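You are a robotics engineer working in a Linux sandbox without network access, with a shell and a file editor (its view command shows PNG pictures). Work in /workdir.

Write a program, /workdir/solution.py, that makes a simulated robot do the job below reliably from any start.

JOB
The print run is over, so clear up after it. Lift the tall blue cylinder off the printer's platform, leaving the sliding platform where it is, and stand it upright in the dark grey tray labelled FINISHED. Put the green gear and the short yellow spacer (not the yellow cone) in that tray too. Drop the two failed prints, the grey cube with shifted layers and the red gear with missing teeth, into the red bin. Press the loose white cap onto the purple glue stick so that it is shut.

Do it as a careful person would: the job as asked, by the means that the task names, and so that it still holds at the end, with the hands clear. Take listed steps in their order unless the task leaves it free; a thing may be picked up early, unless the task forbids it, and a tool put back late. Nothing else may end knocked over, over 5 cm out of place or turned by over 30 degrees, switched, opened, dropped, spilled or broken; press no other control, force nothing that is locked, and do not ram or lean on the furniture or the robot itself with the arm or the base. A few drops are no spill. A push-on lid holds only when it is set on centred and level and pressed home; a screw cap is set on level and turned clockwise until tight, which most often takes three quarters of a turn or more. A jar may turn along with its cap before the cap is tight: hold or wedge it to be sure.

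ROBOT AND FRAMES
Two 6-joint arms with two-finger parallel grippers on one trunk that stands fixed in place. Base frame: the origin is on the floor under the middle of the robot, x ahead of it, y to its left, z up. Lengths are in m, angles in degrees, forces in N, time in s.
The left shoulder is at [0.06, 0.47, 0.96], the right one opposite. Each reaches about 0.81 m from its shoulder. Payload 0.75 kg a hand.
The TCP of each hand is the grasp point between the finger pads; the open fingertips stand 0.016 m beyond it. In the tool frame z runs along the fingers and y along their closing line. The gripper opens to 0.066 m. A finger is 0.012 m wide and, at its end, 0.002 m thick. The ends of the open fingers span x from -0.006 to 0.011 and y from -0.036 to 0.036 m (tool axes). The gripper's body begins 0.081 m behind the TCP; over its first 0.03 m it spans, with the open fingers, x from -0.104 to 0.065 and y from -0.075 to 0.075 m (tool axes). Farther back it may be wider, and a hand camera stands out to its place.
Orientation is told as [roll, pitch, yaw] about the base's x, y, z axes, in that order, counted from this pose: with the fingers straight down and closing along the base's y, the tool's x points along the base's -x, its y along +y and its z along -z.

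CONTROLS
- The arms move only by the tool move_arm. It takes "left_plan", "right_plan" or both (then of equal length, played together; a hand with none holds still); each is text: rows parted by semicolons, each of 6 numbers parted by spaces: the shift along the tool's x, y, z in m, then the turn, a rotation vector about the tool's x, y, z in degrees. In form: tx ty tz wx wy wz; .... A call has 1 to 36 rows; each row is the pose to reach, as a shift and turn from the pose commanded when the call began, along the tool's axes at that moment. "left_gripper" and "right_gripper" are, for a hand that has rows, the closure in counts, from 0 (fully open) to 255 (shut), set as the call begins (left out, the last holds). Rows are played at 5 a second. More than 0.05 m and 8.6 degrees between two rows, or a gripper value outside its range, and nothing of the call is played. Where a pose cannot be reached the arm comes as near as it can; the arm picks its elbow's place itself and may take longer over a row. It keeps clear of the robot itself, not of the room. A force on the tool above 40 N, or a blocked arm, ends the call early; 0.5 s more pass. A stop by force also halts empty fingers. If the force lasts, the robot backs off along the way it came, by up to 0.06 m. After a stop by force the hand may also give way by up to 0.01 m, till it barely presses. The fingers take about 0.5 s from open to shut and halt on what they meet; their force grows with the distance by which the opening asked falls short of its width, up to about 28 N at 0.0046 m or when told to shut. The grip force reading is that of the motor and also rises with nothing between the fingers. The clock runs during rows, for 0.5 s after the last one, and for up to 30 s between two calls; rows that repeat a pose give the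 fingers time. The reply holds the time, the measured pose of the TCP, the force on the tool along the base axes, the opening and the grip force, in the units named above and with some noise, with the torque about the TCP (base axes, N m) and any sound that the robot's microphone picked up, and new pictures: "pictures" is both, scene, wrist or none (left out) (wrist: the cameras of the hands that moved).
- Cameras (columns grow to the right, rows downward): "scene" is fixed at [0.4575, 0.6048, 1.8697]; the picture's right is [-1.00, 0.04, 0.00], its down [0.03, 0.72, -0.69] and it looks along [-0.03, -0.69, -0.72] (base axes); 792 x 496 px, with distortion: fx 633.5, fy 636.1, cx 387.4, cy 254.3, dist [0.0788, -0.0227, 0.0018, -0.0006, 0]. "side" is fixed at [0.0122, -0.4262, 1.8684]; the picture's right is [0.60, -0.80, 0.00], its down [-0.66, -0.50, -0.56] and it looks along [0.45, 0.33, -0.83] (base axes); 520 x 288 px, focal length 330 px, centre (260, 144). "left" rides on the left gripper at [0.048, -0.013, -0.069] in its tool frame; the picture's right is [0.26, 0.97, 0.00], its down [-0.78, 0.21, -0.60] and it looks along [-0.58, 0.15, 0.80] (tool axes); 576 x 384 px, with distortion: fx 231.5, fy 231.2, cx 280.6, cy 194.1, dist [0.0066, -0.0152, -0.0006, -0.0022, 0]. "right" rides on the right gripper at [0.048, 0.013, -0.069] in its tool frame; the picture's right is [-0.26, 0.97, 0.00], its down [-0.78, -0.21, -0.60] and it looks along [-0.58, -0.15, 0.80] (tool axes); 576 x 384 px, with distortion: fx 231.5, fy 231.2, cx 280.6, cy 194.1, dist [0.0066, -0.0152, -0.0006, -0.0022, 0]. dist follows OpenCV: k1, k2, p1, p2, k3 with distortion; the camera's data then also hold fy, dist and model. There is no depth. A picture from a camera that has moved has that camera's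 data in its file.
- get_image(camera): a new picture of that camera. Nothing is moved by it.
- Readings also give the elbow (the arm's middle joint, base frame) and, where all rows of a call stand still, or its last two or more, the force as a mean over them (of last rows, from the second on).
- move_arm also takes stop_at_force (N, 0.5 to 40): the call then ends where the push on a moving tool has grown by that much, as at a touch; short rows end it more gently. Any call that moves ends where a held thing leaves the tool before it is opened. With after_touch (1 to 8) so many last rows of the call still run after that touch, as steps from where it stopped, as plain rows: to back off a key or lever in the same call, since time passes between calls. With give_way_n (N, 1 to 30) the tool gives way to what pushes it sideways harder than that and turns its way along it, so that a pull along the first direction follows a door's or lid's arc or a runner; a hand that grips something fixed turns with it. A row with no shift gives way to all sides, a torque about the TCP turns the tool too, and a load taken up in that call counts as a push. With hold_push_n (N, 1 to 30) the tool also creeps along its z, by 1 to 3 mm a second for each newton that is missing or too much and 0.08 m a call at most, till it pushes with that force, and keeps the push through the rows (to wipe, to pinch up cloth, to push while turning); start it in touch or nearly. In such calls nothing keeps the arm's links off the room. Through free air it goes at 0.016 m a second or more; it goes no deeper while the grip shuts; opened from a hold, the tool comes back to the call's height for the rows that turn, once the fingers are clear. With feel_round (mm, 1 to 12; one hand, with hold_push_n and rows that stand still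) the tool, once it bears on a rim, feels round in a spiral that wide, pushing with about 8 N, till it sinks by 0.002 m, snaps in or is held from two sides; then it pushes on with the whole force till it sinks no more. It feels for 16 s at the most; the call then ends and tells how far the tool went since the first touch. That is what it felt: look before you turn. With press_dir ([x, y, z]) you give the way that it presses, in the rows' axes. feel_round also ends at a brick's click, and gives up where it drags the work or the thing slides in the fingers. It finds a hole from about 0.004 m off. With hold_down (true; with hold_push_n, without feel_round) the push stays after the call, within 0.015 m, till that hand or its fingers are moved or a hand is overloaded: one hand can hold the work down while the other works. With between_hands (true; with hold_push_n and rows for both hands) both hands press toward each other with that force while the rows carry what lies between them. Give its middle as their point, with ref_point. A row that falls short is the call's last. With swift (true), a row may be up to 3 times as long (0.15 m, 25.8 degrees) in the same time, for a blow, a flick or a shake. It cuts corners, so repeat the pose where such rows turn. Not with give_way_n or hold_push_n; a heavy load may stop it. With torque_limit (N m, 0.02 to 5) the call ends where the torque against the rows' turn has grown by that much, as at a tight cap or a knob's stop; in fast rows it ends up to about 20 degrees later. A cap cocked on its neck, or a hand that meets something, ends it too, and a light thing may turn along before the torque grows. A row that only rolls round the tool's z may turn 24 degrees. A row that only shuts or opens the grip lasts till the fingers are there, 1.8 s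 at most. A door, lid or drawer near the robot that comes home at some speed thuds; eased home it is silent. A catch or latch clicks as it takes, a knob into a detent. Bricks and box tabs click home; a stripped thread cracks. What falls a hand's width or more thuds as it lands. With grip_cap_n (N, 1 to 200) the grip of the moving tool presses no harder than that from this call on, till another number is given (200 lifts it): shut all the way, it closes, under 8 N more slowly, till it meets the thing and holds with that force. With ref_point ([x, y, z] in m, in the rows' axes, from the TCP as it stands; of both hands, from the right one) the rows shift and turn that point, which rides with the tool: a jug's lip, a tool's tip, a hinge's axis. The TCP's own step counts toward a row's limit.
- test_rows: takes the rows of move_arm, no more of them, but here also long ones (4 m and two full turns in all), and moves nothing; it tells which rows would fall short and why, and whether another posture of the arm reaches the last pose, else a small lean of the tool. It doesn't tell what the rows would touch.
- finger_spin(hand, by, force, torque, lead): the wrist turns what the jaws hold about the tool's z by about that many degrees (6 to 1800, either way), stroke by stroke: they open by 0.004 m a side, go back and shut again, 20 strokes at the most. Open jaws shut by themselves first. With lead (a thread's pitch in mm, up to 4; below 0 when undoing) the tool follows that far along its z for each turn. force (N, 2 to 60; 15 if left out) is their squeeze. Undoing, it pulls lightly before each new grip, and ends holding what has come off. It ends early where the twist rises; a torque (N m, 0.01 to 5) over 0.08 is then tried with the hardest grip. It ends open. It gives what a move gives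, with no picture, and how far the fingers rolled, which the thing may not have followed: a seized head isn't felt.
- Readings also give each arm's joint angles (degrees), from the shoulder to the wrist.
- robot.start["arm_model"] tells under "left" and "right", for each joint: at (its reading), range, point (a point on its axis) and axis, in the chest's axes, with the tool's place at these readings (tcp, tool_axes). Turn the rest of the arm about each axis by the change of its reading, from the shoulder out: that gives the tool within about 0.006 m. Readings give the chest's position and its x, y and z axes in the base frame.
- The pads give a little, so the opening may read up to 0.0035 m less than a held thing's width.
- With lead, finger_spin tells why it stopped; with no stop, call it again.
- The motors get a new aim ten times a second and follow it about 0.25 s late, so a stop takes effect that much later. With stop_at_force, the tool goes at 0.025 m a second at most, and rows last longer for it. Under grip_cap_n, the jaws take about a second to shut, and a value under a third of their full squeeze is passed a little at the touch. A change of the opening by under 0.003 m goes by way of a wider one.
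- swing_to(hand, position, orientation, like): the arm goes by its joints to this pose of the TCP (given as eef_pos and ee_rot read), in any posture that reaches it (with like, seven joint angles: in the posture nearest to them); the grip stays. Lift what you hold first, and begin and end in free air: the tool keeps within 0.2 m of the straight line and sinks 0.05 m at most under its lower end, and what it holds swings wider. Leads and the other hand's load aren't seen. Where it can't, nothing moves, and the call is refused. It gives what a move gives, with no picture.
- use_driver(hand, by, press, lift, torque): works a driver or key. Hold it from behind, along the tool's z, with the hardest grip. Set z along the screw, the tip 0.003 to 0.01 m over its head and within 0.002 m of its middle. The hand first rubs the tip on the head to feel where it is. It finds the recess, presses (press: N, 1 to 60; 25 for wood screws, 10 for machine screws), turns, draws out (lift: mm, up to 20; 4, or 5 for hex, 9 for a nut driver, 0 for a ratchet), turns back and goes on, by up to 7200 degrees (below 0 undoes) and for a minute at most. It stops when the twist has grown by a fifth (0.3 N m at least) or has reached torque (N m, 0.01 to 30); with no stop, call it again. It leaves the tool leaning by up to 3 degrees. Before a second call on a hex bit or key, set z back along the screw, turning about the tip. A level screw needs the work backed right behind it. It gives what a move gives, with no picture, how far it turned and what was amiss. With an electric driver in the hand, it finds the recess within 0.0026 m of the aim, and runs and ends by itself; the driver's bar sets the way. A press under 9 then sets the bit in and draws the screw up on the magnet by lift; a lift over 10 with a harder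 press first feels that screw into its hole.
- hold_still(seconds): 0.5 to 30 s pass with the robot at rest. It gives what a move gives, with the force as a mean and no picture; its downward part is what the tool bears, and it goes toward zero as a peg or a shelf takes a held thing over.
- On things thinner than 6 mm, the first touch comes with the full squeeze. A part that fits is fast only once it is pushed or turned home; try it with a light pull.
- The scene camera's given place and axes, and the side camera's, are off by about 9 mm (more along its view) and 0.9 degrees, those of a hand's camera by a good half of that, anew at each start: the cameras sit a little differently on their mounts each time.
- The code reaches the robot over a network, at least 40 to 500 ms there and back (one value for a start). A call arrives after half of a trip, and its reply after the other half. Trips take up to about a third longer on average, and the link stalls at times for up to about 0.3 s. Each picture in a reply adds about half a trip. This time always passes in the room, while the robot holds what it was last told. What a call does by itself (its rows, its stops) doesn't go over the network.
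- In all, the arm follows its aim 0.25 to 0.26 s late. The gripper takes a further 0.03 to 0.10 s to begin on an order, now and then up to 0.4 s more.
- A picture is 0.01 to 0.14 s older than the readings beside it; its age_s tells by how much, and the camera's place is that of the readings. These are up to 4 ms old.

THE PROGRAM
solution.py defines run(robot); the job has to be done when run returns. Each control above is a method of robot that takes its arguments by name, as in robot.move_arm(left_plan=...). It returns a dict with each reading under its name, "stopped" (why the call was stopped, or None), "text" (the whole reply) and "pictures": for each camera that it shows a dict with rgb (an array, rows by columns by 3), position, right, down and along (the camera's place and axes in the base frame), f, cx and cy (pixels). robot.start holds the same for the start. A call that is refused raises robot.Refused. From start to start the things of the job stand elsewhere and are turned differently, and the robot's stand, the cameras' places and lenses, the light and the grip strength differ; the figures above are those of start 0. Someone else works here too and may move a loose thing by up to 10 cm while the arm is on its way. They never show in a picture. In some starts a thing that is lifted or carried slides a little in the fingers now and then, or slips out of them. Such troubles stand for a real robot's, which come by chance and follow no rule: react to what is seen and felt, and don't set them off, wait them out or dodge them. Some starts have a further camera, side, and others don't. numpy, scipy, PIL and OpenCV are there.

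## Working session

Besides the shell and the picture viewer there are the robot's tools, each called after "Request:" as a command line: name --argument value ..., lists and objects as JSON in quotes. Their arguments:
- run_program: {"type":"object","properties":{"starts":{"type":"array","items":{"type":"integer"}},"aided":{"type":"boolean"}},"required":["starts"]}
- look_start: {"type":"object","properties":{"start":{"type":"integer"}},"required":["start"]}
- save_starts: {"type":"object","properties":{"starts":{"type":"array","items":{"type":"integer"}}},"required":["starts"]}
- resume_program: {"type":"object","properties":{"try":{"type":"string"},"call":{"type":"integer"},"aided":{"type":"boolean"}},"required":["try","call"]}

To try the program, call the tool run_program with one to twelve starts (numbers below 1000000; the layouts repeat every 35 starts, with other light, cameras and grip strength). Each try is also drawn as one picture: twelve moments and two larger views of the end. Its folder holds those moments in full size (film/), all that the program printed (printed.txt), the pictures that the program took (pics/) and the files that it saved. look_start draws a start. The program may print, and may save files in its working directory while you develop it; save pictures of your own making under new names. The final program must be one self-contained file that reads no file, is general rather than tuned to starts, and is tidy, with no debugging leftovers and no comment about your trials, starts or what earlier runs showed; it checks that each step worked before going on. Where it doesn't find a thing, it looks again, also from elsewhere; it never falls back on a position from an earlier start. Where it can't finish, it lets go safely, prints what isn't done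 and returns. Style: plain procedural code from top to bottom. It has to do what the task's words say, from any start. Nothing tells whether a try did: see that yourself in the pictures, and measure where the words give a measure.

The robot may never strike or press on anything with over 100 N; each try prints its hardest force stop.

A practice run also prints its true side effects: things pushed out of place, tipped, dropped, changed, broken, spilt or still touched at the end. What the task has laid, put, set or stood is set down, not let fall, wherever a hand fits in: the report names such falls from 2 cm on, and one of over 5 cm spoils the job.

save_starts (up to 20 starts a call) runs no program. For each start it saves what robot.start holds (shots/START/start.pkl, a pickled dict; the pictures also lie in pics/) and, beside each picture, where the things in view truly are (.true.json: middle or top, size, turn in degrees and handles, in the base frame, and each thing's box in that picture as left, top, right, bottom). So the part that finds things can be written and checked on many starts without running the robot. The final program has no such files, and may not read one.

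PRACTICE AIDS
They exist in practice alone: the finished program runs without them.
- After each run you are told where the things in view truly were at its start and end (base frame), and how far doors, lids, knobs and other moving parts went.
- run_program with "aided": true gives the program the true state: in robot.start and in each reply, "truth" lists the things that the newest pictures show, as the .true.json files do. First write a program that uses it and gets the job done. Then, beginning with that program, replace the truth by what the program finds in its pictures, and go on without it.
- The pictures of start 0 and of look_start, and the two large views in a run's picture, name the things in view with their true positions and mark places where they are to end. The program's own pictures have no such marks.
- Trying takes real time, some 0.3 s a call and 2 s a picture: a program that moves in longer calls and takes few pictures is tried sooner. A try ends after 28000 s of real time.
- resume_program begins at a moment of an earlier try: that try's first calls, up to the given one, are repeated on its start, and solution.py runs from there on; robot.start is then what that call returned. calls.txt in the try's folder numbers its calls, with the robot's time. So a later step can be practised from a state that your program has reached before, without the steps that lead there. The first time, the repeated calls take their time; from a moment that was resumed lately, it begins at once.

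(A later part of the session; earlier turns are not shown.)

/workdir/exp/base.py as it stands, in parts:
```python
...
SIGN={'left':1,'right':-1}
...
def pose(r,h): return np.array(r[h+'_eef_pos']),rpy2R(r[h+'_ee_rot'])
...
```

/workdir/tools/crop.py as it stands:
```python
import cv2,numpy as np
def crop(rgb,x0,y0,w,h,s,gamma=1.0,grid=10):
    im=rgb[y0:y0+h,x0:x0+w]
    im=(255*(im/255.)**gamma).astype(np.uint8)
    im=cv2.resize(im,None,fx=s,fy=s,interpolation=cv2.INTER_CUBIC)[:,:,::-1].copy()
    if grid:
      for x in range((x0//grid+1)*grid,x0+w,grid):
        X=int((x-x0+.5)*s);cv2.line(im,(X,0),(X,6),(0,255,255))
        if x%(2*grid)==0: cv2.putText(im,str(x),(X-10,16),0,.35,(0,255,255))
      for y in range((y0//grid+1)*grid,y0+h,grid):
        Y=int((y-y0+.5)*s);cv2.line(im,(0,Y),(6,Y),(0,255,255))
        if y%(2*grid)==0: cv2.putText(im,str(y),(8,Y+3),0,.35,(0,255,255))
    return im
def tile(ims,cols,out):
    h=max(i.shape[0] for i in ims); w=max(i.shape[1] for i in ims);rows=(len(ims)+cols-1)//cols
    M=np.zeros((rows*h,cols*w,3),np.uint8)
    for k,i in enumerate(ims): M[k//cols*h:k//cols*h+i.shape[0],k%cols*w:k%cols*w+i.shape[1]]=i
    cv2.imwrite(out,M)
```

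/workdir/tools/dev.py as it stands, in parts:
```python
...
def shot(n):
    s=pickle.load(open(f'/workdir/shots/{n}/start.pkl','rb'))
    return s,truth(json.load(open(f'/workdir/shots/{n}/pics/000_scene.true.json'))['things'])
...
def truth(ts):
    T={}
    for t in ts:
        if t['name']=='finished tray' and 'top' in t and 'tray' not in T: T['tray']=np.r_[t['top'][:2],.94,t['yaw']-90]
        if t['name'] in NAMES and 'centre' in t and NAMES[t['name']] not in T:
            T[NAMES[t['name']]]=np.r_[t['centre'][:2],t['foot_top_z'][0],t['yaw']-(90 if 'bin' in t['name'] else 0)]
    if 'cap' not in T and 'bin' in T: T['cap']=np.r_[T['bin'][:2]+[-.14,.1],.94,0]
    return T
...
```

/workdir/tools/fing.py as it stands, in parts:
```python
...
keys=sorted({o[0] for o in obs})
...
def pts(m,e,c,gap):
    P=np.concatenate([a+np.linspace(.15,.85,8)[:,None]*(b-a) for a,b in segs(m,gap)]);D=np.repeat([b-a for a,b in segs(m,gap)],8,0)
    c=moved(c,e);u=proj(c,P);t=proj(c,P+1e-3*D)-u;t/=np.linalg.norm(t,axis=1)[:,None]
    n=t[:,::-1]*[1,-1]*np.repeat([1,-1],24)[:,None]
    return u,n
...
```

View /workdir/view/a.png

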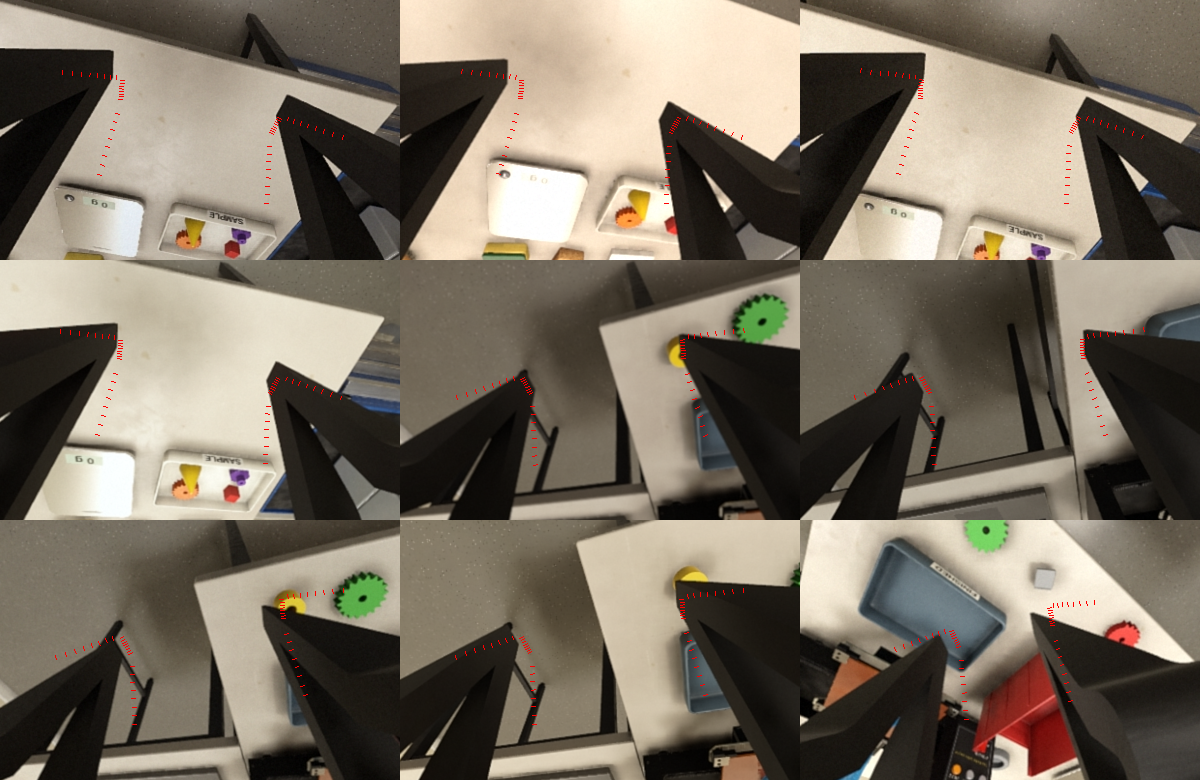

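```bash
cd /workdir; cat > tools/fing2.py <<'E'
from fing import *
import fing
NOM={h:(np.array([.0478,-.01265*s,-.069]),np.array([[.256*s,.9667,0],[-.7757,.2054*s,-.5967],[-.5769,.1528*s,.8024]])) for h,s in SIGN.items()}
for o in obs:
    p,A=NOM['left' if o[0].endswith('left') else 'right'];o[1].update(position=p,right=A[0],down=A[1],along=A[2])
m=np.array([.006,0,.016,-.006,0,.016, .012,.012,-.013,.0])
E={k:np.zeros(6) for k in keys}
def prof(o,u,n,reach):
    s=np.arange(-reach,reach+.01,.25);q=u[:,None]+s[None,:,None]*n[:,None]
    v=map_coordinates(o[3],[q[...,1],q[...,0]],order=1,mode='nearest');return s,np.gradient(v,axis=1)*4,v
for k in keys:
    best=None
    os_=[o for o in obs if o[0]==k and o[2]>.06][:3]
    for dx in np.arange(-.012,.0121,.001):
      for dy in np.arange(-.012,.0121,.001):
        for dz in (-.006,0,.006):
          e=np.array([dx,dy,dz,0,0,0]);sc=0
          for o in os_[:1]:
            u,n=pts(m,e,o[1],o[2]);a=(u+3*n).round().astype(int);b=(u-3*n).round().astype(int)
            sc+=np.clip(np.log((o[3][a[:,1],a[:,0]]+10)/(o[3][b[:,1],b[:,0]]+10)),-.7,.7).mean()
          if best is None or sc>best[0]: best=(sc,e)
    E[k]=best[1]
for reach in (8,5,3,2):
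    data=[]
    for o in obs:
        u,n=pts(m,E[o[0]],o[1],o[2]);s,g,v=prof(o,u,n,reach);j=g.argmax(1);w=(g.max(1)>5)&(j>0)&(j<len(s)-1)
        if o[2]<.05: w[8:24]=0;w[32:]=0
        data.append((u+s[j,None]*n,n,w))
    def res(x):
        r=[]
        for o,(t,n,w) in zip(obs,data):
            i=10+6*keys.index(o[0]);u,_=pts(x[:10],x[i:i+6],o[1],o[2]);r.append(((u-t)*n).sum(1)*w/.5)
        return np.concatenate(r+[(x[10:].reshape(-1,6)/[.003,.003,.003,.35,.35,.35]).ravel()])
    J=sp.lil_matrix((48*len(obs)+6*len(keys),10+6*len(keys)))
    for a,o in enumerate(obs):
        i=10+6*keys.index(o[0]);J[48*a:48*a+48,:10]=1;J[48*a:48*a+48,i:i+6]=1
    for i in range(6*len(keys)): J[48*len(obs)+i,10+i]=1
    x=np.r_[m,np.concatenate([E[k] for k in keys])]
    r=least_squares(res,x,jac_sparsity=J,loss='soft_l1',x_scale=np.r_[[.001]*10,[.001,.001,.001,.3,.3,.3]*len(keys)],max_nfev=25)
    m=r.x[:10];E={k:r.x[10+6*i:16+6*i] for i,k in enumerate(keys)}
    f=r.fun[:48*len(obs)]*.5;print(reach,(m*1000).round(2),np.median(np.abs(f[f!=0])),np.percentile(np.abs(f[f!=0]),95))
for h in SIGN:
    X=np.array([E[k] for k in keys if k.endswith(h)])*[1000,1000,1000,1,1,1];print(h,X.mean(0).round(2),X.std(0).round(2),np.abs(X).max(0).round(1))
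pickle.dump((m,E),open('view/fing.pkl','wb'))
E
time python3 tools/fing2.py
```

```text
left [(array([ 0.0479, -0.0127, -0.0698]), array([0.0004, 0.0004, 0.0003])), (array([2.559e-01, 9.667e-01, 3.000e-04]), array([0.001 , 0.0003, 0.001 ])), (array([-0.577 ,  0.1525,  0.8024]), array([0.0008, 0.001 , 0.0005]))] 0.0
right [(array([ 0.0477,  0.0126, -0.0684]), array([0.0005, 0.0004, 0.0002])), (array([-2.562e-01,  9.666e-01,  1.000e-04]), array([0.0011, 0.0003, 0.001 ])), (array([-0.5769, -0.153 ,  0.8023]), array([0.0009, 0.0011, 0.0006]))] 0.0
8 [21.21 -8.58 -7.68  8.74 -9.09 -9.26 11.68 16.73 -5.87 -0.53] 0.6922674125851477 7.269564379239928
5 [ 23.87 -10.73 -12.36  11.56 -11.07 -13.29  11.66  18.51  -2.59  -0.91] 0.6298890823736293 4.152939399145708
3 [ 26.98 -13.48 -19.52  15.23 -13.6  -19.68  11.61  18.58   0.46  -1.67] 0.3673052589612442 2.4706782319916014
2 [ 27.74 -14.13 -21.01  16.   -14.18 -21.11  11.38  15.36   1.18  -1.82] 0.26929679070785484 1.4474679955739866
left [ 0.02  4.63  0.18 -0.02  0.12  0.04] [4.74 5.4  3.25 0.12 1.17 0.31] [16.7 13.5 10.1  0.5  4.5  1.4]
right [ 3.02 -3.71  0.28 -0.29  0.05  0.12] [6.5  4.23 4.78 1.42 0.93 0.93] [15.  12.2 12.8  4.6  5.6  4.5]
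real	1m29.063s
user	1m20.060s
sys	0m0.372s
```

```bash
cd /workdir; python3 - <<'E'
import re
s=open('tools/fing2.py').read()
s=s.replace("m=np.array([.006,0,.016,-.006,0,.016, .012,.012,-.013,.0])","m=np.array([.009,0,.012,-.002,0,.012, .008,.014,-.004,.0])")
s=s.replace("for reach in (8,5,3,2):","for reach in (5,4,3,2):")
s=s.replace("x[10:].reshape(-1,6)/[.003,.003,.003,.35,.35,.35]).ravel()","x[10:].reshape(-1,6)/[.003,.003,.003,.35,.35,.35]).ravel()")
s=s.replace("loss='soft_l1'","loss=rho")
s=s.replace("for k in keys:\n    best","""def rho(z):
    out=np.array([np.log1p(z),1/(1+z),-1/(1+z)**2]);k=48*len(obs);out[0,k:]=z[k:];out[1,k:]=1;out[2,k:]=0;return out
for k in keys:
    best""")
s+="""
ims=[]
for k in (0,2,4,6,1,3,5,7,81,82,83,84):
    o=obs[k];im=cv2.resize(o[1]['rgb'][:,:,::-1],None,fx=1.3,fy=1.3);u,n=pts(m,E[o[0]],o[1],o[2])
    for a in u: cv2.circle(im,tuple(((a+.5)*1.3-.5).round().astype(int)),1,(0,0,255),-1)
    ims.append(im[130:370,140:620])
tile(ims,3,'view/a.png')
"""
open('tools/fing2.py','w').write(s)
E
time python3 tools/fing2.py | tail -6
```

```text
5 [ 8.62 -0.1  11.34 -2.56 -0.41 11.01  9.56 13.75 -2.43  0.67] 1.0994542298792018 4.673509456290568
4 [ 8.65 -0.21 11.39 -2.75 -0.44 10.89  9.54 13.76 -1.73  0.78] 0.7313326099733517 3.5425521996416625
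3 [ 8.65 -0.21 11.34 -2.99 -0.42 10.84  9.58 13.72 -1.16  0.65] 0.5476825036529791 2.5604850100109835
2 [ 8.68 -0.25 11.28 -3.07 -0.43 10.67  9.56 13.63 -1.    0.62] 0.36275233253182104 1.5589228177787473
left [-4.38 -4.97  2.08 -0.    0.01  0.01] [6.27 7.64 5.21 0.05 0.05 0.08] [12.6 12.3  6.2  0.2  0.1  0.3]
right [-1.73  4.88  0.02  0.02  0.01  0.01] [9.14 6.05 4.99 0.06 0.05 0.05] [12.2 12.6  7.2  0.1  0.1  0.1]
real	1m41.981s
user	1m23.621s
sys	0m0.666s
```

View /workdir/view/a.png

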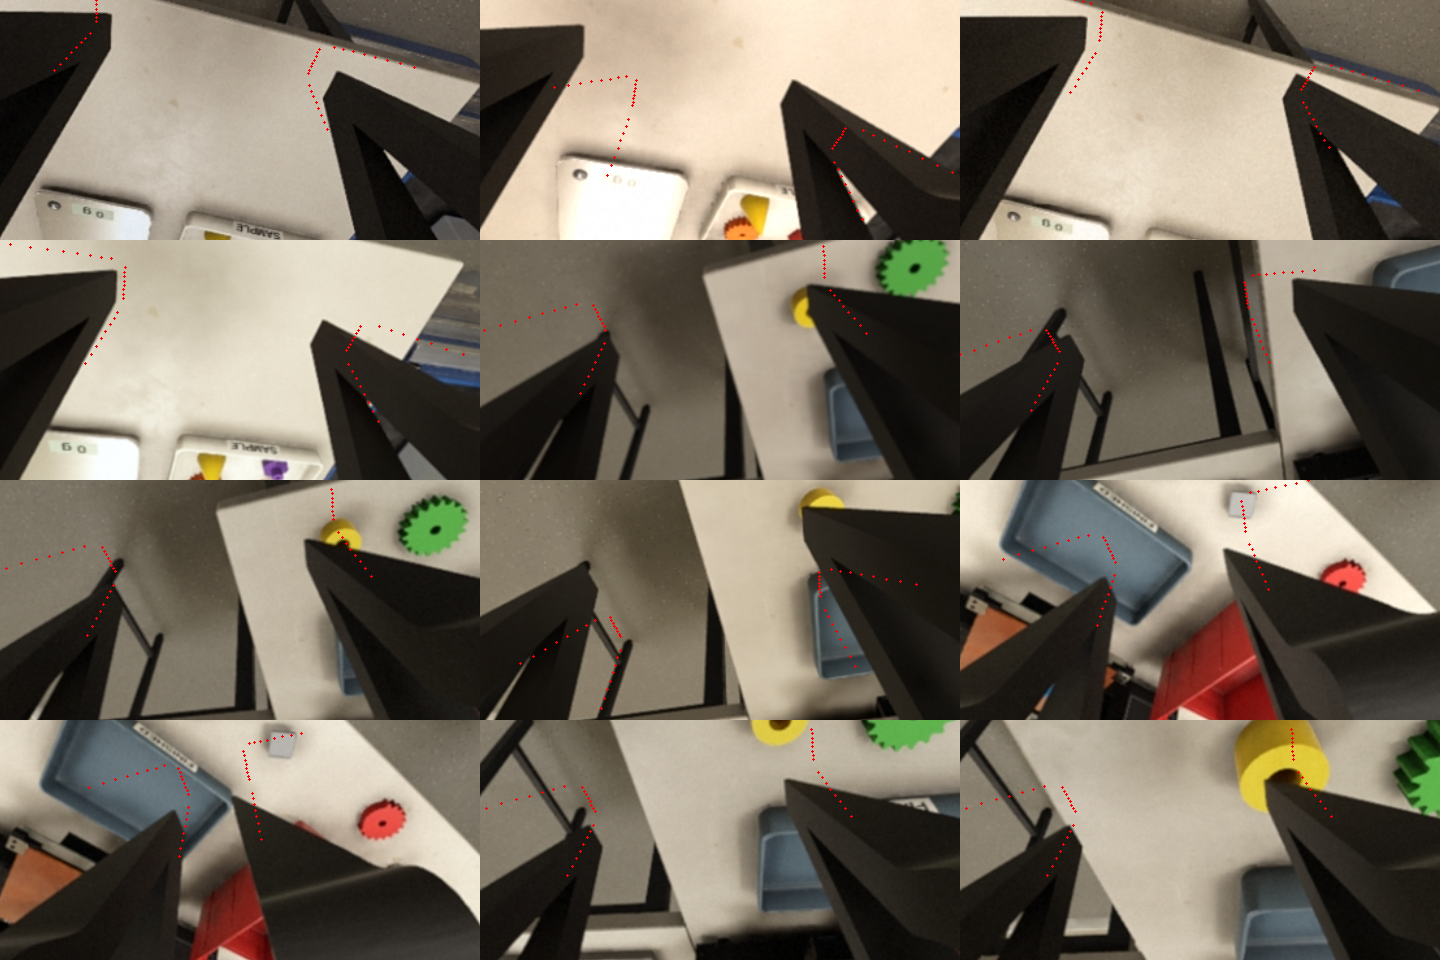

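```bash
cd /workdir; sed -i 's/np.repeat(\[1,-1\],24)/np.repeat([-1,1],24)/' tools/fing.py; time python3 tools/fing2.py | tail -6
```

```text
5 [10.02 -0.22 12.61 -1.51  0.1  12.29  5.83 13.6  -4.59  0.48] 0.6742626526283109 3.147178228692563
4 [10.07 -0.22 12.56 -1.18  0.11 12.74  5.72 13.82 -5.79  0.88] 0.4597612117366631 2.605146441956668
3 [10.11 -0.23 12.38 -0.99  0.07 12.8   5.73 13.89 -6.24  1.07] 0.3699734072228949 2.0880564808515345
2 [10.16 -0.22 12.28 -0.97  0.08 12.87  5.68 13.94 -6.73  1.29] 0.2956588032426609 1.3114295933873055
left [ 0.8   0.97 -2.59  0.02 -0.01 -0.01] [4.35 3.53 3.89 0.07 0.03 0.09] [12.3  8.1  6.3  0.3  0.1  0.5]
right [ 0.56  0.07 -2.09 -0.02 -0.01  0.  ] [4.84 2.96 4.09 0.05 0.04 0.06] [9.9 6.8 6.5 0.1 0.1 0.2]
real	1m29.017s
user	1m22.773s
sys	0m0.834s
```

View /workdir/view/a.png

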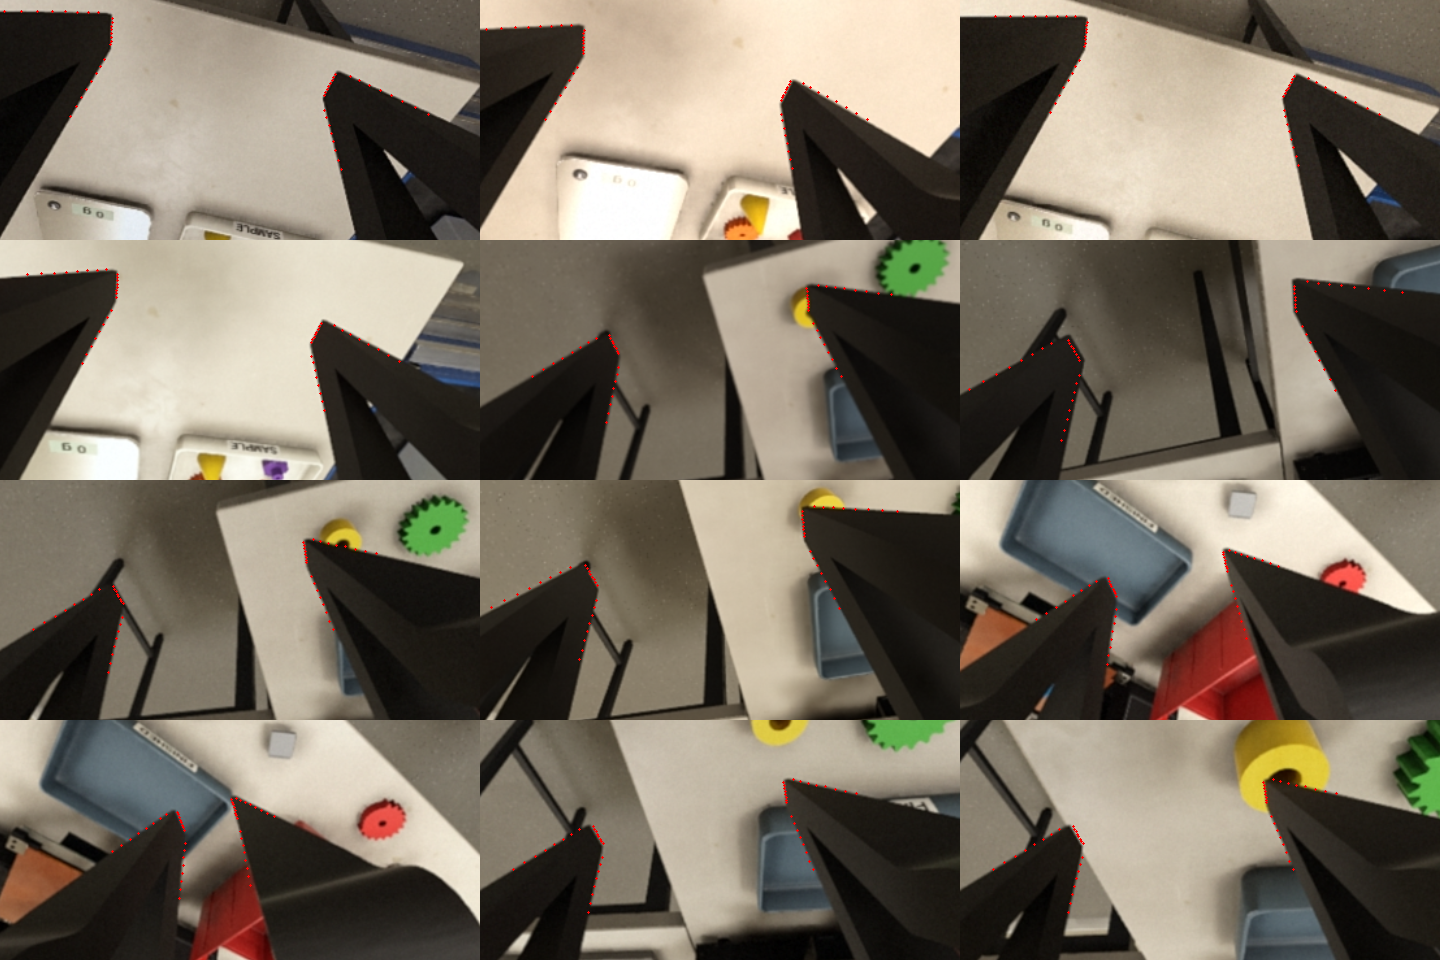

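```bash
cd /workdir; cat > tools/fing3.py <<'E'
from fing import *
import fing
NOM={h:(np.array([.0478,-.01265*s,-.069]),np.array([[.256*s,.9667,0],[-.7757,.2054*s,-.5967],[-.5769,.1528*s,.8024]])) for h,s in SIGN.items()}
for o in obs:
    p,A=NOM['left' if o[0].endswith('left') else 'right'];o[1].update(position=p,right=A[0],down=A[1],along=A[2])
m,E=pickle.load(open('view/fing.pkl','rb'));m=np.r_[m,m]
def segs(mm,gap):
    out=[]
    for s,m in ((1,mm[:10]),(-1,mm[10:])):
        A=np.array([m[0],s*(gap/2+m[1]),m[2]]);B=np.array([m[3],s*(gap/2+m[4]),m[5]])
        out+=[(A+[m[6],s*m[7],-.03],A),(A,B),(B,B+[m[8],s*m[9],-.03])]
    return out
fing.segs=segs
def prof(o,u,n,reach):
    s=np.arange(-reach,reach+.01,.1);q=u[:,None]+s[None,:,None]*n[:,None]
    f=lambda d:map_coordinates(o[3],[(q+d*n[:,None])[...,1],(q+d*n[:,None])[...,0]],order=1,mode='nearest')
    return s,(f(.8)-f(-.8))/1.6
N=20+6*len(keys)
for reach in (6,5,4,3,3,2,2,2):
    H=np.zeros((N,N));g=np.zeros(N);rr=[]
    for o in obs:
        e=E[o[0]];u,n=pts(m,e,o[1],o[2]);s,G=prof(o,u,n,reach);j=G.argmax(1);w=1.*(G.max(1)>6)*(j>0)*(j<len(s)-1)
        if o[2]<.05: w[8:24]=0;w[32:]=0
        r=s[j];rr+=list(r[w>0]);w=w/(1+(r/(reach/3))**2)/.5**2
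        x=np.r_[m,e];J=[]
        for k in range(26):
            d=np.zeros(26);d[k]=1e-5 if k<23 else 1e-3;J.append(((pts((x+d)[:20],(x+d)[20:],o[1],o[2])[0]-u)*n).sum(1)/d[k])
        J=np.array(J).T;i=20+6*keys.index(o[0]);ix=np.r_[0:20,i:i+6]
        H[np.ix_(ix,ix)]+=J.T@(J*w[:,None]);g[ix]+=J.T@(w*r)
    P=np.r_[np.zeros(20),np.tile(1/np.array([.003,.003,.003,.35,.35,.35])**2,len(keys))]
    x=np.r_[m,np.concatenate([E[k] for k in keys])]
    x=x+np.linalg.solve(H+np.diag(P)+np.diag(np.r_[[1e4]*20,np.zeros(N-20)]),g-P*x)
    m=x[:20];E={k:x[20+6*i:26+6*i] for i,k in enumerate(keys)}
    print(reach,np.median(np.abs(rr)),np.percentile(np.abs(rr),95))
print((m*1000).round(2).reshape(2,10))
for h in SIGN:
    X=np.array([E[k] for k in keys if k.endswith(h)])*[1000,1000,1000,1,1,1];print(h,X.mean(0).round(2),X.std(0).round(2),np.abs(X).max(0).round(1))
pickle.dump((m,E),open('view/fing3.pkl','wb'))
E
time python3 tools/fing3.py | tail -12
```

```text
6 0.39999999999997726 3.299999999999967
5 0.10000000000001741 0.6000000000000156
4 0.1000000000000032 0.4000000000000039
3 0.10000000000000275 0.400000000000003
3 0.10000000000000275 0.3999999999999977
2 0.10000000000000187 0.3999999999999986
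2 0.10000000000000187 0.3999999999999986
2 0.10000000000000187 0.3999999999999986
[[  8.21   0.17  17.45  -1.87  -0.21  16.69   6.04  13.06 -10.19   2.69]
 [  8.41   1.22  17.08  -1.81   0.93  16.39   5.92  13.13  -9.99   2.52]]
left [ 0.05  0.02 -0.05  0.02  0.01 -0.03] [4.54 3.44 4.31 0.25 0.2  0.39] [12.5  7.4 10.7  0.8  0.6  1.1]
right [-0.05 -0.02  0.05 -0.04 -0.01  0.1 ] [4.98 2.9  4.56 0.2  0.17 0.3 ] [9.8 5.6 9.9 0.5 0.4 0.9]
real	0m14.442s
user	0m8.568s
sys	0m0.573s
```

```bash
cd /workdir; python3 - <<'E'
import sys;sys.path.insert(0,'tools')
from dev import *
L={d:pickle.load(open(f'runs/004_start{d}/log.pkl','rb')) for d in (2,5,6)};L[1]=pickle.load(open('runs/003_start1/log.pkl','rb'))
g=lambda d,i:list(L[d][i][2]['pictures'].values())[-1]['rgb']
ims=[]
for rgb in [g(2,37),g(5,39),g(6,38),g(1,38),g(6,17),g(1,12),shot(7)[0]['pictures']['left']['rgb'],g(5,3)]:
    f=cv2.GaussianBlur(rgb.astype(np.float32),(0,0),1.2)+8
    b=np.log(f[...,2]/f[...,0]);ok=(f.min(2)>.6*f.max(2))&(f.max(2)>100);b0=np.median(b[ok])
    m=np.clip(128+(b-b0)*700,0,255).astype(np.uint8)
    ims+=[cv2.resize(x[:230,:460],None,fx=.82,fy=.82,interpolation=cv2.INTER_AREA) for x in (rgb[:,:,::-1],np.dstack([m]*3))]
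tile(ims,4,'view/a.png')
E
```

```text
(no output)
```

View /workdir/view/a.png

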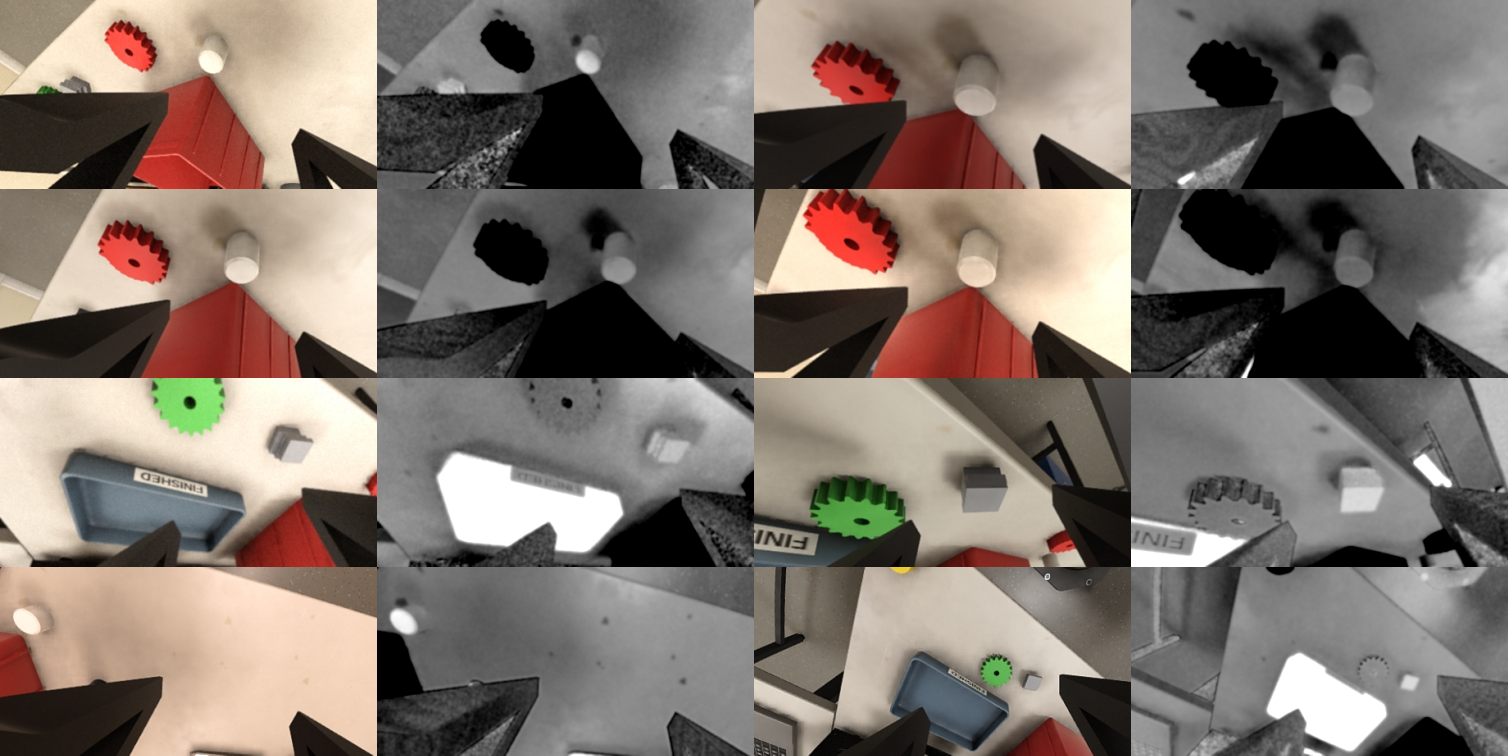

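```bash
cd /workdir; mkdir -p src; cat > src/a_head.py <<'E'
import cv2
import numpy as np
from scipy.ndimage import maximum_filter, maximum_filter1d
from scipy.spatial.transform import Rotation

TABLE = 0.94
UP = np.array([0.0, 0.0, 1.0])
SIDE = {"left": 1, "right": -1}


def turn(vector):
    """Rotation matrix of a rotation vector in degrees."""
    return cv2.Rodrigues(np.radians(np.asarray(vector, float)))[0]


def turn_vector(matrix):
    return Rotation.from_matrix(matrix).as_rotvec(degrees=True)


def rz(angle):
    return turn([0, 0, angle])


def ry(angle):
    return turn([0, angle, 0])


E
cat > src/b_shapes.py <<'E'
def lathe(*profile):
    """Corner points of a convex round body, given as (radius, height) pairs."""
    a = np.linspace(0, 2 * np.pi, 48, endpoint=False)
    return np.concatenate([np.c_[r * np.cos(a), r * np.sin(a), np.full(48, z)] for r, z in profile])


def slab(length, width, low, high, corner=0.0, shift=(0.0, 0.0)):
    """Corner points of a box with rounded upright edges."""
    a = np.radians(np.arange(0, 360, 15) + 7.5)
    x = np.sign(np.cos(a)) * (length / 2 - corner) + corner * np.cos(a) + shift[0]
    y = np.sign(np.sin(a)) * (width / 2 - corner) + corner * np.sin(a) + shift[1]
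    return np.concatenate([np.c_[x, y, np.full(24, z)] for z in (low, high)])


def make_shapes(v):
    return {
    "green gear": dict(parts=[("green", lathe((v['gr'], 0), (v['gr'], 0.016)))], lines=[lathe((v['gh'], 0.016))], teeth=18),
    "red gear": dict(parts=[("red", lathe((v['gr'], 0), (v['gr'], 0.016)))], lines=[lathe((v['gh'], 0.016))], teeth=18),
    "spacer": dict(parts=[("yellow", lathe((v['sr'], 0), (v['sr'], 0.024)))], lines=[lathe((v['sh'], 0.024))]),
    "cube": dict(parts=[("grey", slab(v['cl'], v['cl'], 0, v['cz0'], shift=(v['cx0'], v['cy0']))),
                        ("grey", slab(v['cl'], v['cl'], v['cz0'], v['cz1'], shift=(v['cx1'], v['cy1']))),
                        ("grey", slab(v['cl'], v['cl'], v['cz1'], 0.025, shift=(v['cx2'], v['cy2'])))],
                 lines=[slab(v['cl'], v['cl'], 0.025, 0.025, shift=(v['cx2'], v['cy2']))]),
    "cap": dict(parts=[("white", lathe((v['pr'], 0), (v['pr'], v['pz']), (v['pt'], 0.028)))], lines=[]),
    "stick": dict(parts=[("purple", lathe((v['kb'], v['kz0']), (v['kb'], v['kz1']))),
                         ("purple", lathe((v['kn'], v['kz1']), (v['kn'], v['kz2']))),
                         ("black", lathe((v['kf'], 0), (v['kf'], v['kz0']))),
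                         ("white", lathe((v['kt'], v['kz2']), (v['kt'], 0.085)))], lines=[lathe((v['kt'], 0.085))]),
    "cylinder": dict(parts=[("blue", lathe((v['yb'], 0), (v['yb'], v['yz0']), (v['yn'], v['yz1']))),
                            ("blue", lathe((v['yn'], v['yz1']), (v['ys'], v['yz2']), (v['yt'], 0.138)))], lines=[]),
    "tray": dict(parts=[("slate", slab(v['tx'], v['ty'], 0, v['tz'], v['tc']))], lines=[]),
    "bin": dict(parts=[("red", np.r_[slab(v['bx0'], v['by0'], 0, 0, 0.004, (v['bs0'], 0)), slab(v['bx'], v['by'], v['bz'], v['bz'], 0.003, (v['bs'], 0))])], lines=[]),
}
V0=dict(gr=.027,gh=.004,sr=.016,sh=.0065,cl=.025,cz0=.0083,cz1=.0167,cx0=-.004,cy0=-.001,cx1=0.,cy1=0.,cx2=.004,cy2=.001,pr=.014,pz=.0265,pt=.0125,
 kb=.013,kn=.011,kf=.0135,kt=.0095,kz0=.014,kz1=.066,kz2=.075,yb=.0315,yz0=.018,yn=.017,yz1=.055,ys=.016,yz2=.134,yt=.012,tx=.14,ty=.2,tz=.035,tc=.012,
 bx0=.225,by0=.14,bs0=0.,bx=.235,by=.15,bz=.125,bs=0.)
SHAPES = make_shapes(V0)


E
cat > src/c_vision.py <<'E'
# Hue range, least saturation, most saturation and least brightness, with the table taken as white.
COLOURS = {
    "green": (95, 150, 0.16, 2.0, 0.08),
    "red": (-16, 11, 0.33, 2.0, 0.10),
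    "yellow": (38, 68, 0.28, 2.0, 0.20),
    "purple": (248, 300, 0.28, 2.0, 0.10),
    "blue": (192, 217, 0.42, 2.0, 0.12),
    "slate": (195, 228, 0.14, 0.56, 0.12),
}


def project(view, points):
    """Pixel places of points in the base frame."""
    q = (points - view["position"]) @ view["axes"].T
    depth = np.maximum(q[..., 2], 0.002)
    x, y = np.clip(q[..., 0] / depth, -9, 9), np.clip(q[..., 1] / depth, -9, 9)
    k1, k2, p1, p2, k3 = view["dist"]
    rr = np.minimum(x * x + y * y, 2.6)
    gain = 1 + rr * (k1 + rr * (k2 + rr * k3))
    u = x * gain + 2 * p1 * x * y + p2 * (rr + 2 * x * x)
    v = y * gain + 2 * p2 * x * y + p1 * (rr + 2 * y * y)
    return np.stack([view["cx"] + view["f"] * u, view["cy"] + view["fy"] * v], -1)


def sample(image, uv):
    """Values of an image at pixel places; zero outside it."""
    grid = np.asarray(uv, np.float32).reshape(-1, uv.shape[-2], 2)
    return cv2.remap(image, grid, None, cv2.INTER_LINEAR).reshape(uv.shape[:-1] + image.shape[2:])


def make_view(picture, position, axes, white=None):
    """A picture with its camera, white-balanced on the table top."""
    rgb = picture["rgb"].astype(np.float32)
    view = dict(position=np.asarray(position, float), axes=np.asarray(axes, float), f=picture["f"],
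                fy=picture.get("fy", picture["f"]), cx=picture["cx"], cy=picture["cy"],
                dist=picture.get("dist", np.zeros(5)), maps={})
    view["open"] = np.zeros(rgb.shape[:2], np.float32)
    view["open"][2:-2, 2:-2] = 1
    floor = np.stack(np.meshgrid(np.arange(0.22, 0.7, 0.006), np.arange(-0.55, 0.6, 0.006), [TABLE]), -1)[:, :, 0]
    pixels = sample(rgb, project(view, floor)).reshape(-1, 3)
    pixels = pixels[(pixels.min(1) > 0.62 * pixels.max(1)) & (pixels.min(1) > 90) & (pixels[:, 0] > pixels[:, 2])]
    if len(pixels) > 300 or (white is None and len(pixels) > 10):
        pixels = pixels[pixels.sum(1) >= np.percentile(pixels.sum(1), 25)]
        unclipped = pixels[pixels.max(1) < 245]
        tint = np.median(unclipped if len(unclipped) > 50 else pixels, axis=0)
        white = tint * np.median(pixels[:, 1]) / tint[1]
    view["white"] = np.float32([200, 183, 163] if white is None else white)
    view["image"] = cv2.GaussianBlur(rgb / view["white"], (0, 0), 0.7)
    view["hsv"] = cv2.cvtColor(view["image"], cv2.COLOR_RGB2HSV)
    return view


def ramp(value, middle, width):
    return np.clip(0.5 + (value - middle) / width, 0, 1)


def colour_map(view, colour):
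    """How well each pixel matches a colour, from 0 to 1."""
    if colour not in view["maps"]:
        hue, saturation, value = view["hsv"].transpose(2, 0, 1)
        if colour in COLOURS:
            low, high, least, most, dark = COLOURS[colour]
            off = np.abs((hue - (low + high) / 2 + 180) % 360 - 180)
            match = ramp(-off, (low - high) / 2, 6) * ramp(saturation, least, 0.1) * ramp(-saturation, -most, 0.1)
            match *= ramp(value, dark, 0.06)
        elif colour == "black":
            match = ramp(-value, -0.4, 0.2)
        else:
            match = ramp(-saturation, -0.27, 0.1) * ramp(value, 0.45 if colour == "white" else 0.2, 0.1)
        view["maps"][colour] = match.astype(np.float32)
    return view["maps"][colour]


def placed(thing, points):
    return points @ thing["turn"].T + thing["at"]


def inside(hull, uv, margin=0.0):
    """Which pixel places lie more than a margin inside a convex outline."""
    along = np.roll(hull, -1, 0) - hull
    outward = along[:, ::-1] * [1, -1] / (np.linalg.norm(along, axis=1)[:, None] + 1e-9)
    return ((uv @ outward.T - (hull * outward).sum(1)) < -margin).all(-1)


def outline(view, thing, most=70):
    """Sample points along a thing's edges in a view: their places on the thing, outward normals and colours."""
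    shape = SHAPES[thing["name"]]
    pieces = shape["parts"] + [("line", points) for points in shape["lines"]]
    hulls = []
    for _, points in pieces:
        uv = project(view, placed(thing, points))
        order = cv2.convexHull(uv.astype(np.float32), returnPoints=False)[:, 0]
        hulls.append((uv[order], points[order]))
    longest = max(cv2.arcLength(uv.astype(np.float32), True) for uv, _ in hulls)
    spots, normals, colours = [], [], []
    for index, (uv, points) in enumerate(hulls):
        along = np.roll(uv, -1, 0) - uv
        lengths = np.linalg.norm(along, axis=1) + 1e-9
        ends = np.cumsum(lengths)
        stations = np.arange(0.25, ends[-1], max(longest / most, 1.5))
        k = np.searchsorted(ends, stations)
        share = (1 - (ends[k] - stations) / lengths[k])[:, None]
        here = uv[k] + share * along[k]
        normal = along[k, ::-1] * [1, -1] / lengths[k, None]
        covered = np.zeros(len(k), bool)
        for other in range(len(shape["parts"])):
            if other != index:
                covered |= inside(hulls[other][0], here + normal)
        keep = ~covered
        if pieces[index][0] == "line":
            top = placed(thing, points.mean(0))
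            keep = covered & ((view["position"] - top) @ thing["turn"][:, 2] > 0.1 * np.linalg.norm(view["position"] - top))
        spots.append((points[k] + share * (np.roll(points, -1, 0)[k] - points[k]))[keep])
        normals.append(normal[keep])
        colours += [pieces[index][0]] * keep.sum()
    return np.concatenate(spots), np.concatenate(normals), np.array(colours)


def edge_profiles(view, uv, normals, colours, reach):
    """Edge strength along each normal, counted only where the part's own colour ends."""
    steps = np.arange(-reach - 2, reach + 2.01, 0.5)
    line = uv[:, None] + steps[:, None] * normals[:, None]
    across = normals[:, None, ::-1] * [1, -1]
    values = sum(sample(view["image"], line + k * across) for k in (-1, 0, 1)) / 3
    change = values[:, 5:-3] - values[:, 3:-5]
    strength = np.linalg.norm(change, axis=2) / (values[:, 4:-4].mean(2) + 0.3)
    for colour in set(colours) - {"line"}:
        rows = colours == colour
        match = sample(colour_map(view, colour), line[rows])
        if colour in COLOURS:
            strength[rows] *= np.clip(1.5 * (match[:, :-8] - match[:, 8:]), 0, 1)
        else:
            strength[rows] *= match[:, :-8]
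    return steps[4:-4], strength * (sample(view["open"], line[:, 4:-4]) > 0.99)


def find_edges(view, thing, reach):
    """For each outline point: how far out the picture's edge lies, and how clear it is (0 to 1)."""
    spots, normals, colours = outline(view, thing)
    uv = project(view, placed(thing, spots))
    steps, strength = edge_profiles(view, uv, normals, colours, reach)
    peaks = (strength[:, 1:-1] >= strength[:, :-2]) & (strength[:, 1:-1] > strength[:, 2:])
    merit = peaks * np.sqrt(strength[:, 1:-1]) * np.exp(-(steps[1:-1] / reach) ** 2)
    rows, k = np.arange(len(uv)), merit.argmax(1) + 1
    before, peak, after = strength[rows, k - 1], strength[rows, k], strength[rows, k + 1]
    offset = steps[k] + 0.25 * np.clip((before - after) / np.minimum(before - 2 * peak + after, -1e-9), -1, 1)
    clear = (merit.max(1) > 0) * ramp(peak, 0.025, 0.03)
    teeth = SHAPES[thing["name"]].get("teeth")
    if teeth:
        rim = colours != "line"
        span = 2 * int(round(rim.sum() / teeth / 2)) + 1
        reached = np.where(clear[rim] > 0.5, offset[rim], -99)
        clear[rim] *= reached >= maximum_filter1d(reached, span, mode="wrap") - 0.3
    return spots, normals, colours, offset, clear, sample(view["open"], uv[None])[0] > 0.99


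def nudged(thing, change):
    return dict(thing, at=thing["at"] + change[:3], turn=turn(change[3:]) @ thing["turn"])


E
cat > tools/shapefit.py <<'E'
from dev import *
from base import pose,q_read
exec(''.join(open(f'/workdir/src/{f}.py').read() for f in ('a_head','b_shapes','c_vision')))
NOM={h:(np.array([.0478,-.01265*s,-.069]),np.array([[.256*s,.9667,0],[-.7757,.2054*s,-.5967],[-.5769,.1528*s,.8024]])) for h,s in SIDE.items()}
FE=pickle.load(open('/workdir/view/fing3.pkl','rb'))[1]
def handview(r,h,e):
    p,R=pose(r,h);c,A=NOM[h];c=c+e[:3]-[0,0,.0007];A=A@turn(e[3:]).T
    v=make_view(r['pictures'][h],p+R@c,A@R.T);v['tcp']=p;v['R']=R
    g=r[h+'_finger_gap']
    for s in (1,-1):
        A_=np.array([.0083,s*(g/2+.0007),.0165]);B=np.array([-.0018,s*(g/2+.0004),.0158])
        P=np.array([A_,B,A_+1.9*np.array([.006,s*.0131,-.03]),B+2.2*np.array([-.0101,s*.0026,-.03]),[-.02,s*.1,-.05]])
        cv2.fillConvexPoly(v['open'],cv2.convexHull(project(v,P@R.T+p).round().astype(np.int32)),0)
    v['open']=cv2.erode(v['open'],np.ones((7,7)))
    return v
def movecam(v,d):
    Q=turn(d[3:]);return dict(v,position=v['tcp']+d[:3]+Q@(v['position']-v['tcp']),axes=v['axes']@Q.T)
def draw(v,ths,s=1,ed=None):
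    im=cv2.resize((np.clip(v['image']*.75,0,1)*255).astype(np.uint8)[:,:,::-1],None,fx=s,fy=s,interpolation=cv2.INTER_CUBIC)
    im=(im*(.6+.4*cv2.resize(v['open'],None,fx=s,fy=s))[...,None]).astype(np.uint8)
    for t in ths:
        if (t['at']-v['position'])@v['axes'][2]<.02: continue
        sp,n,c=outline(v,t)
        for a in project(v,placed(t,sp)): cv2.circle(im,tuple((((a+.5)*s-.5)*16).round().astype(int)),12,(255,255,0),-1,cv2.LINE_AA,4)
    return im
def mk(T): return [dict(name=k,at=t[:3].copy(),turn=rz(t[3])) for k,t in T.items()]
if __name__=='__main__':
    L=pickle.load(open('runs/003_start1/log.pkl','rb'));ths=mk(truth(L[0][2]['truth']))
    ims=[]
    for i in (2,6,10,18,28,36):
        h=list(L[i][2]['pictures'])[-1];ims.append(draw(handview(L[i][2],h,FE['1'+h]),ths,.9))
    tile(ims,3,'view/a.png')
E
python3 tools/shapefit.py
```

```text
(no output)
```

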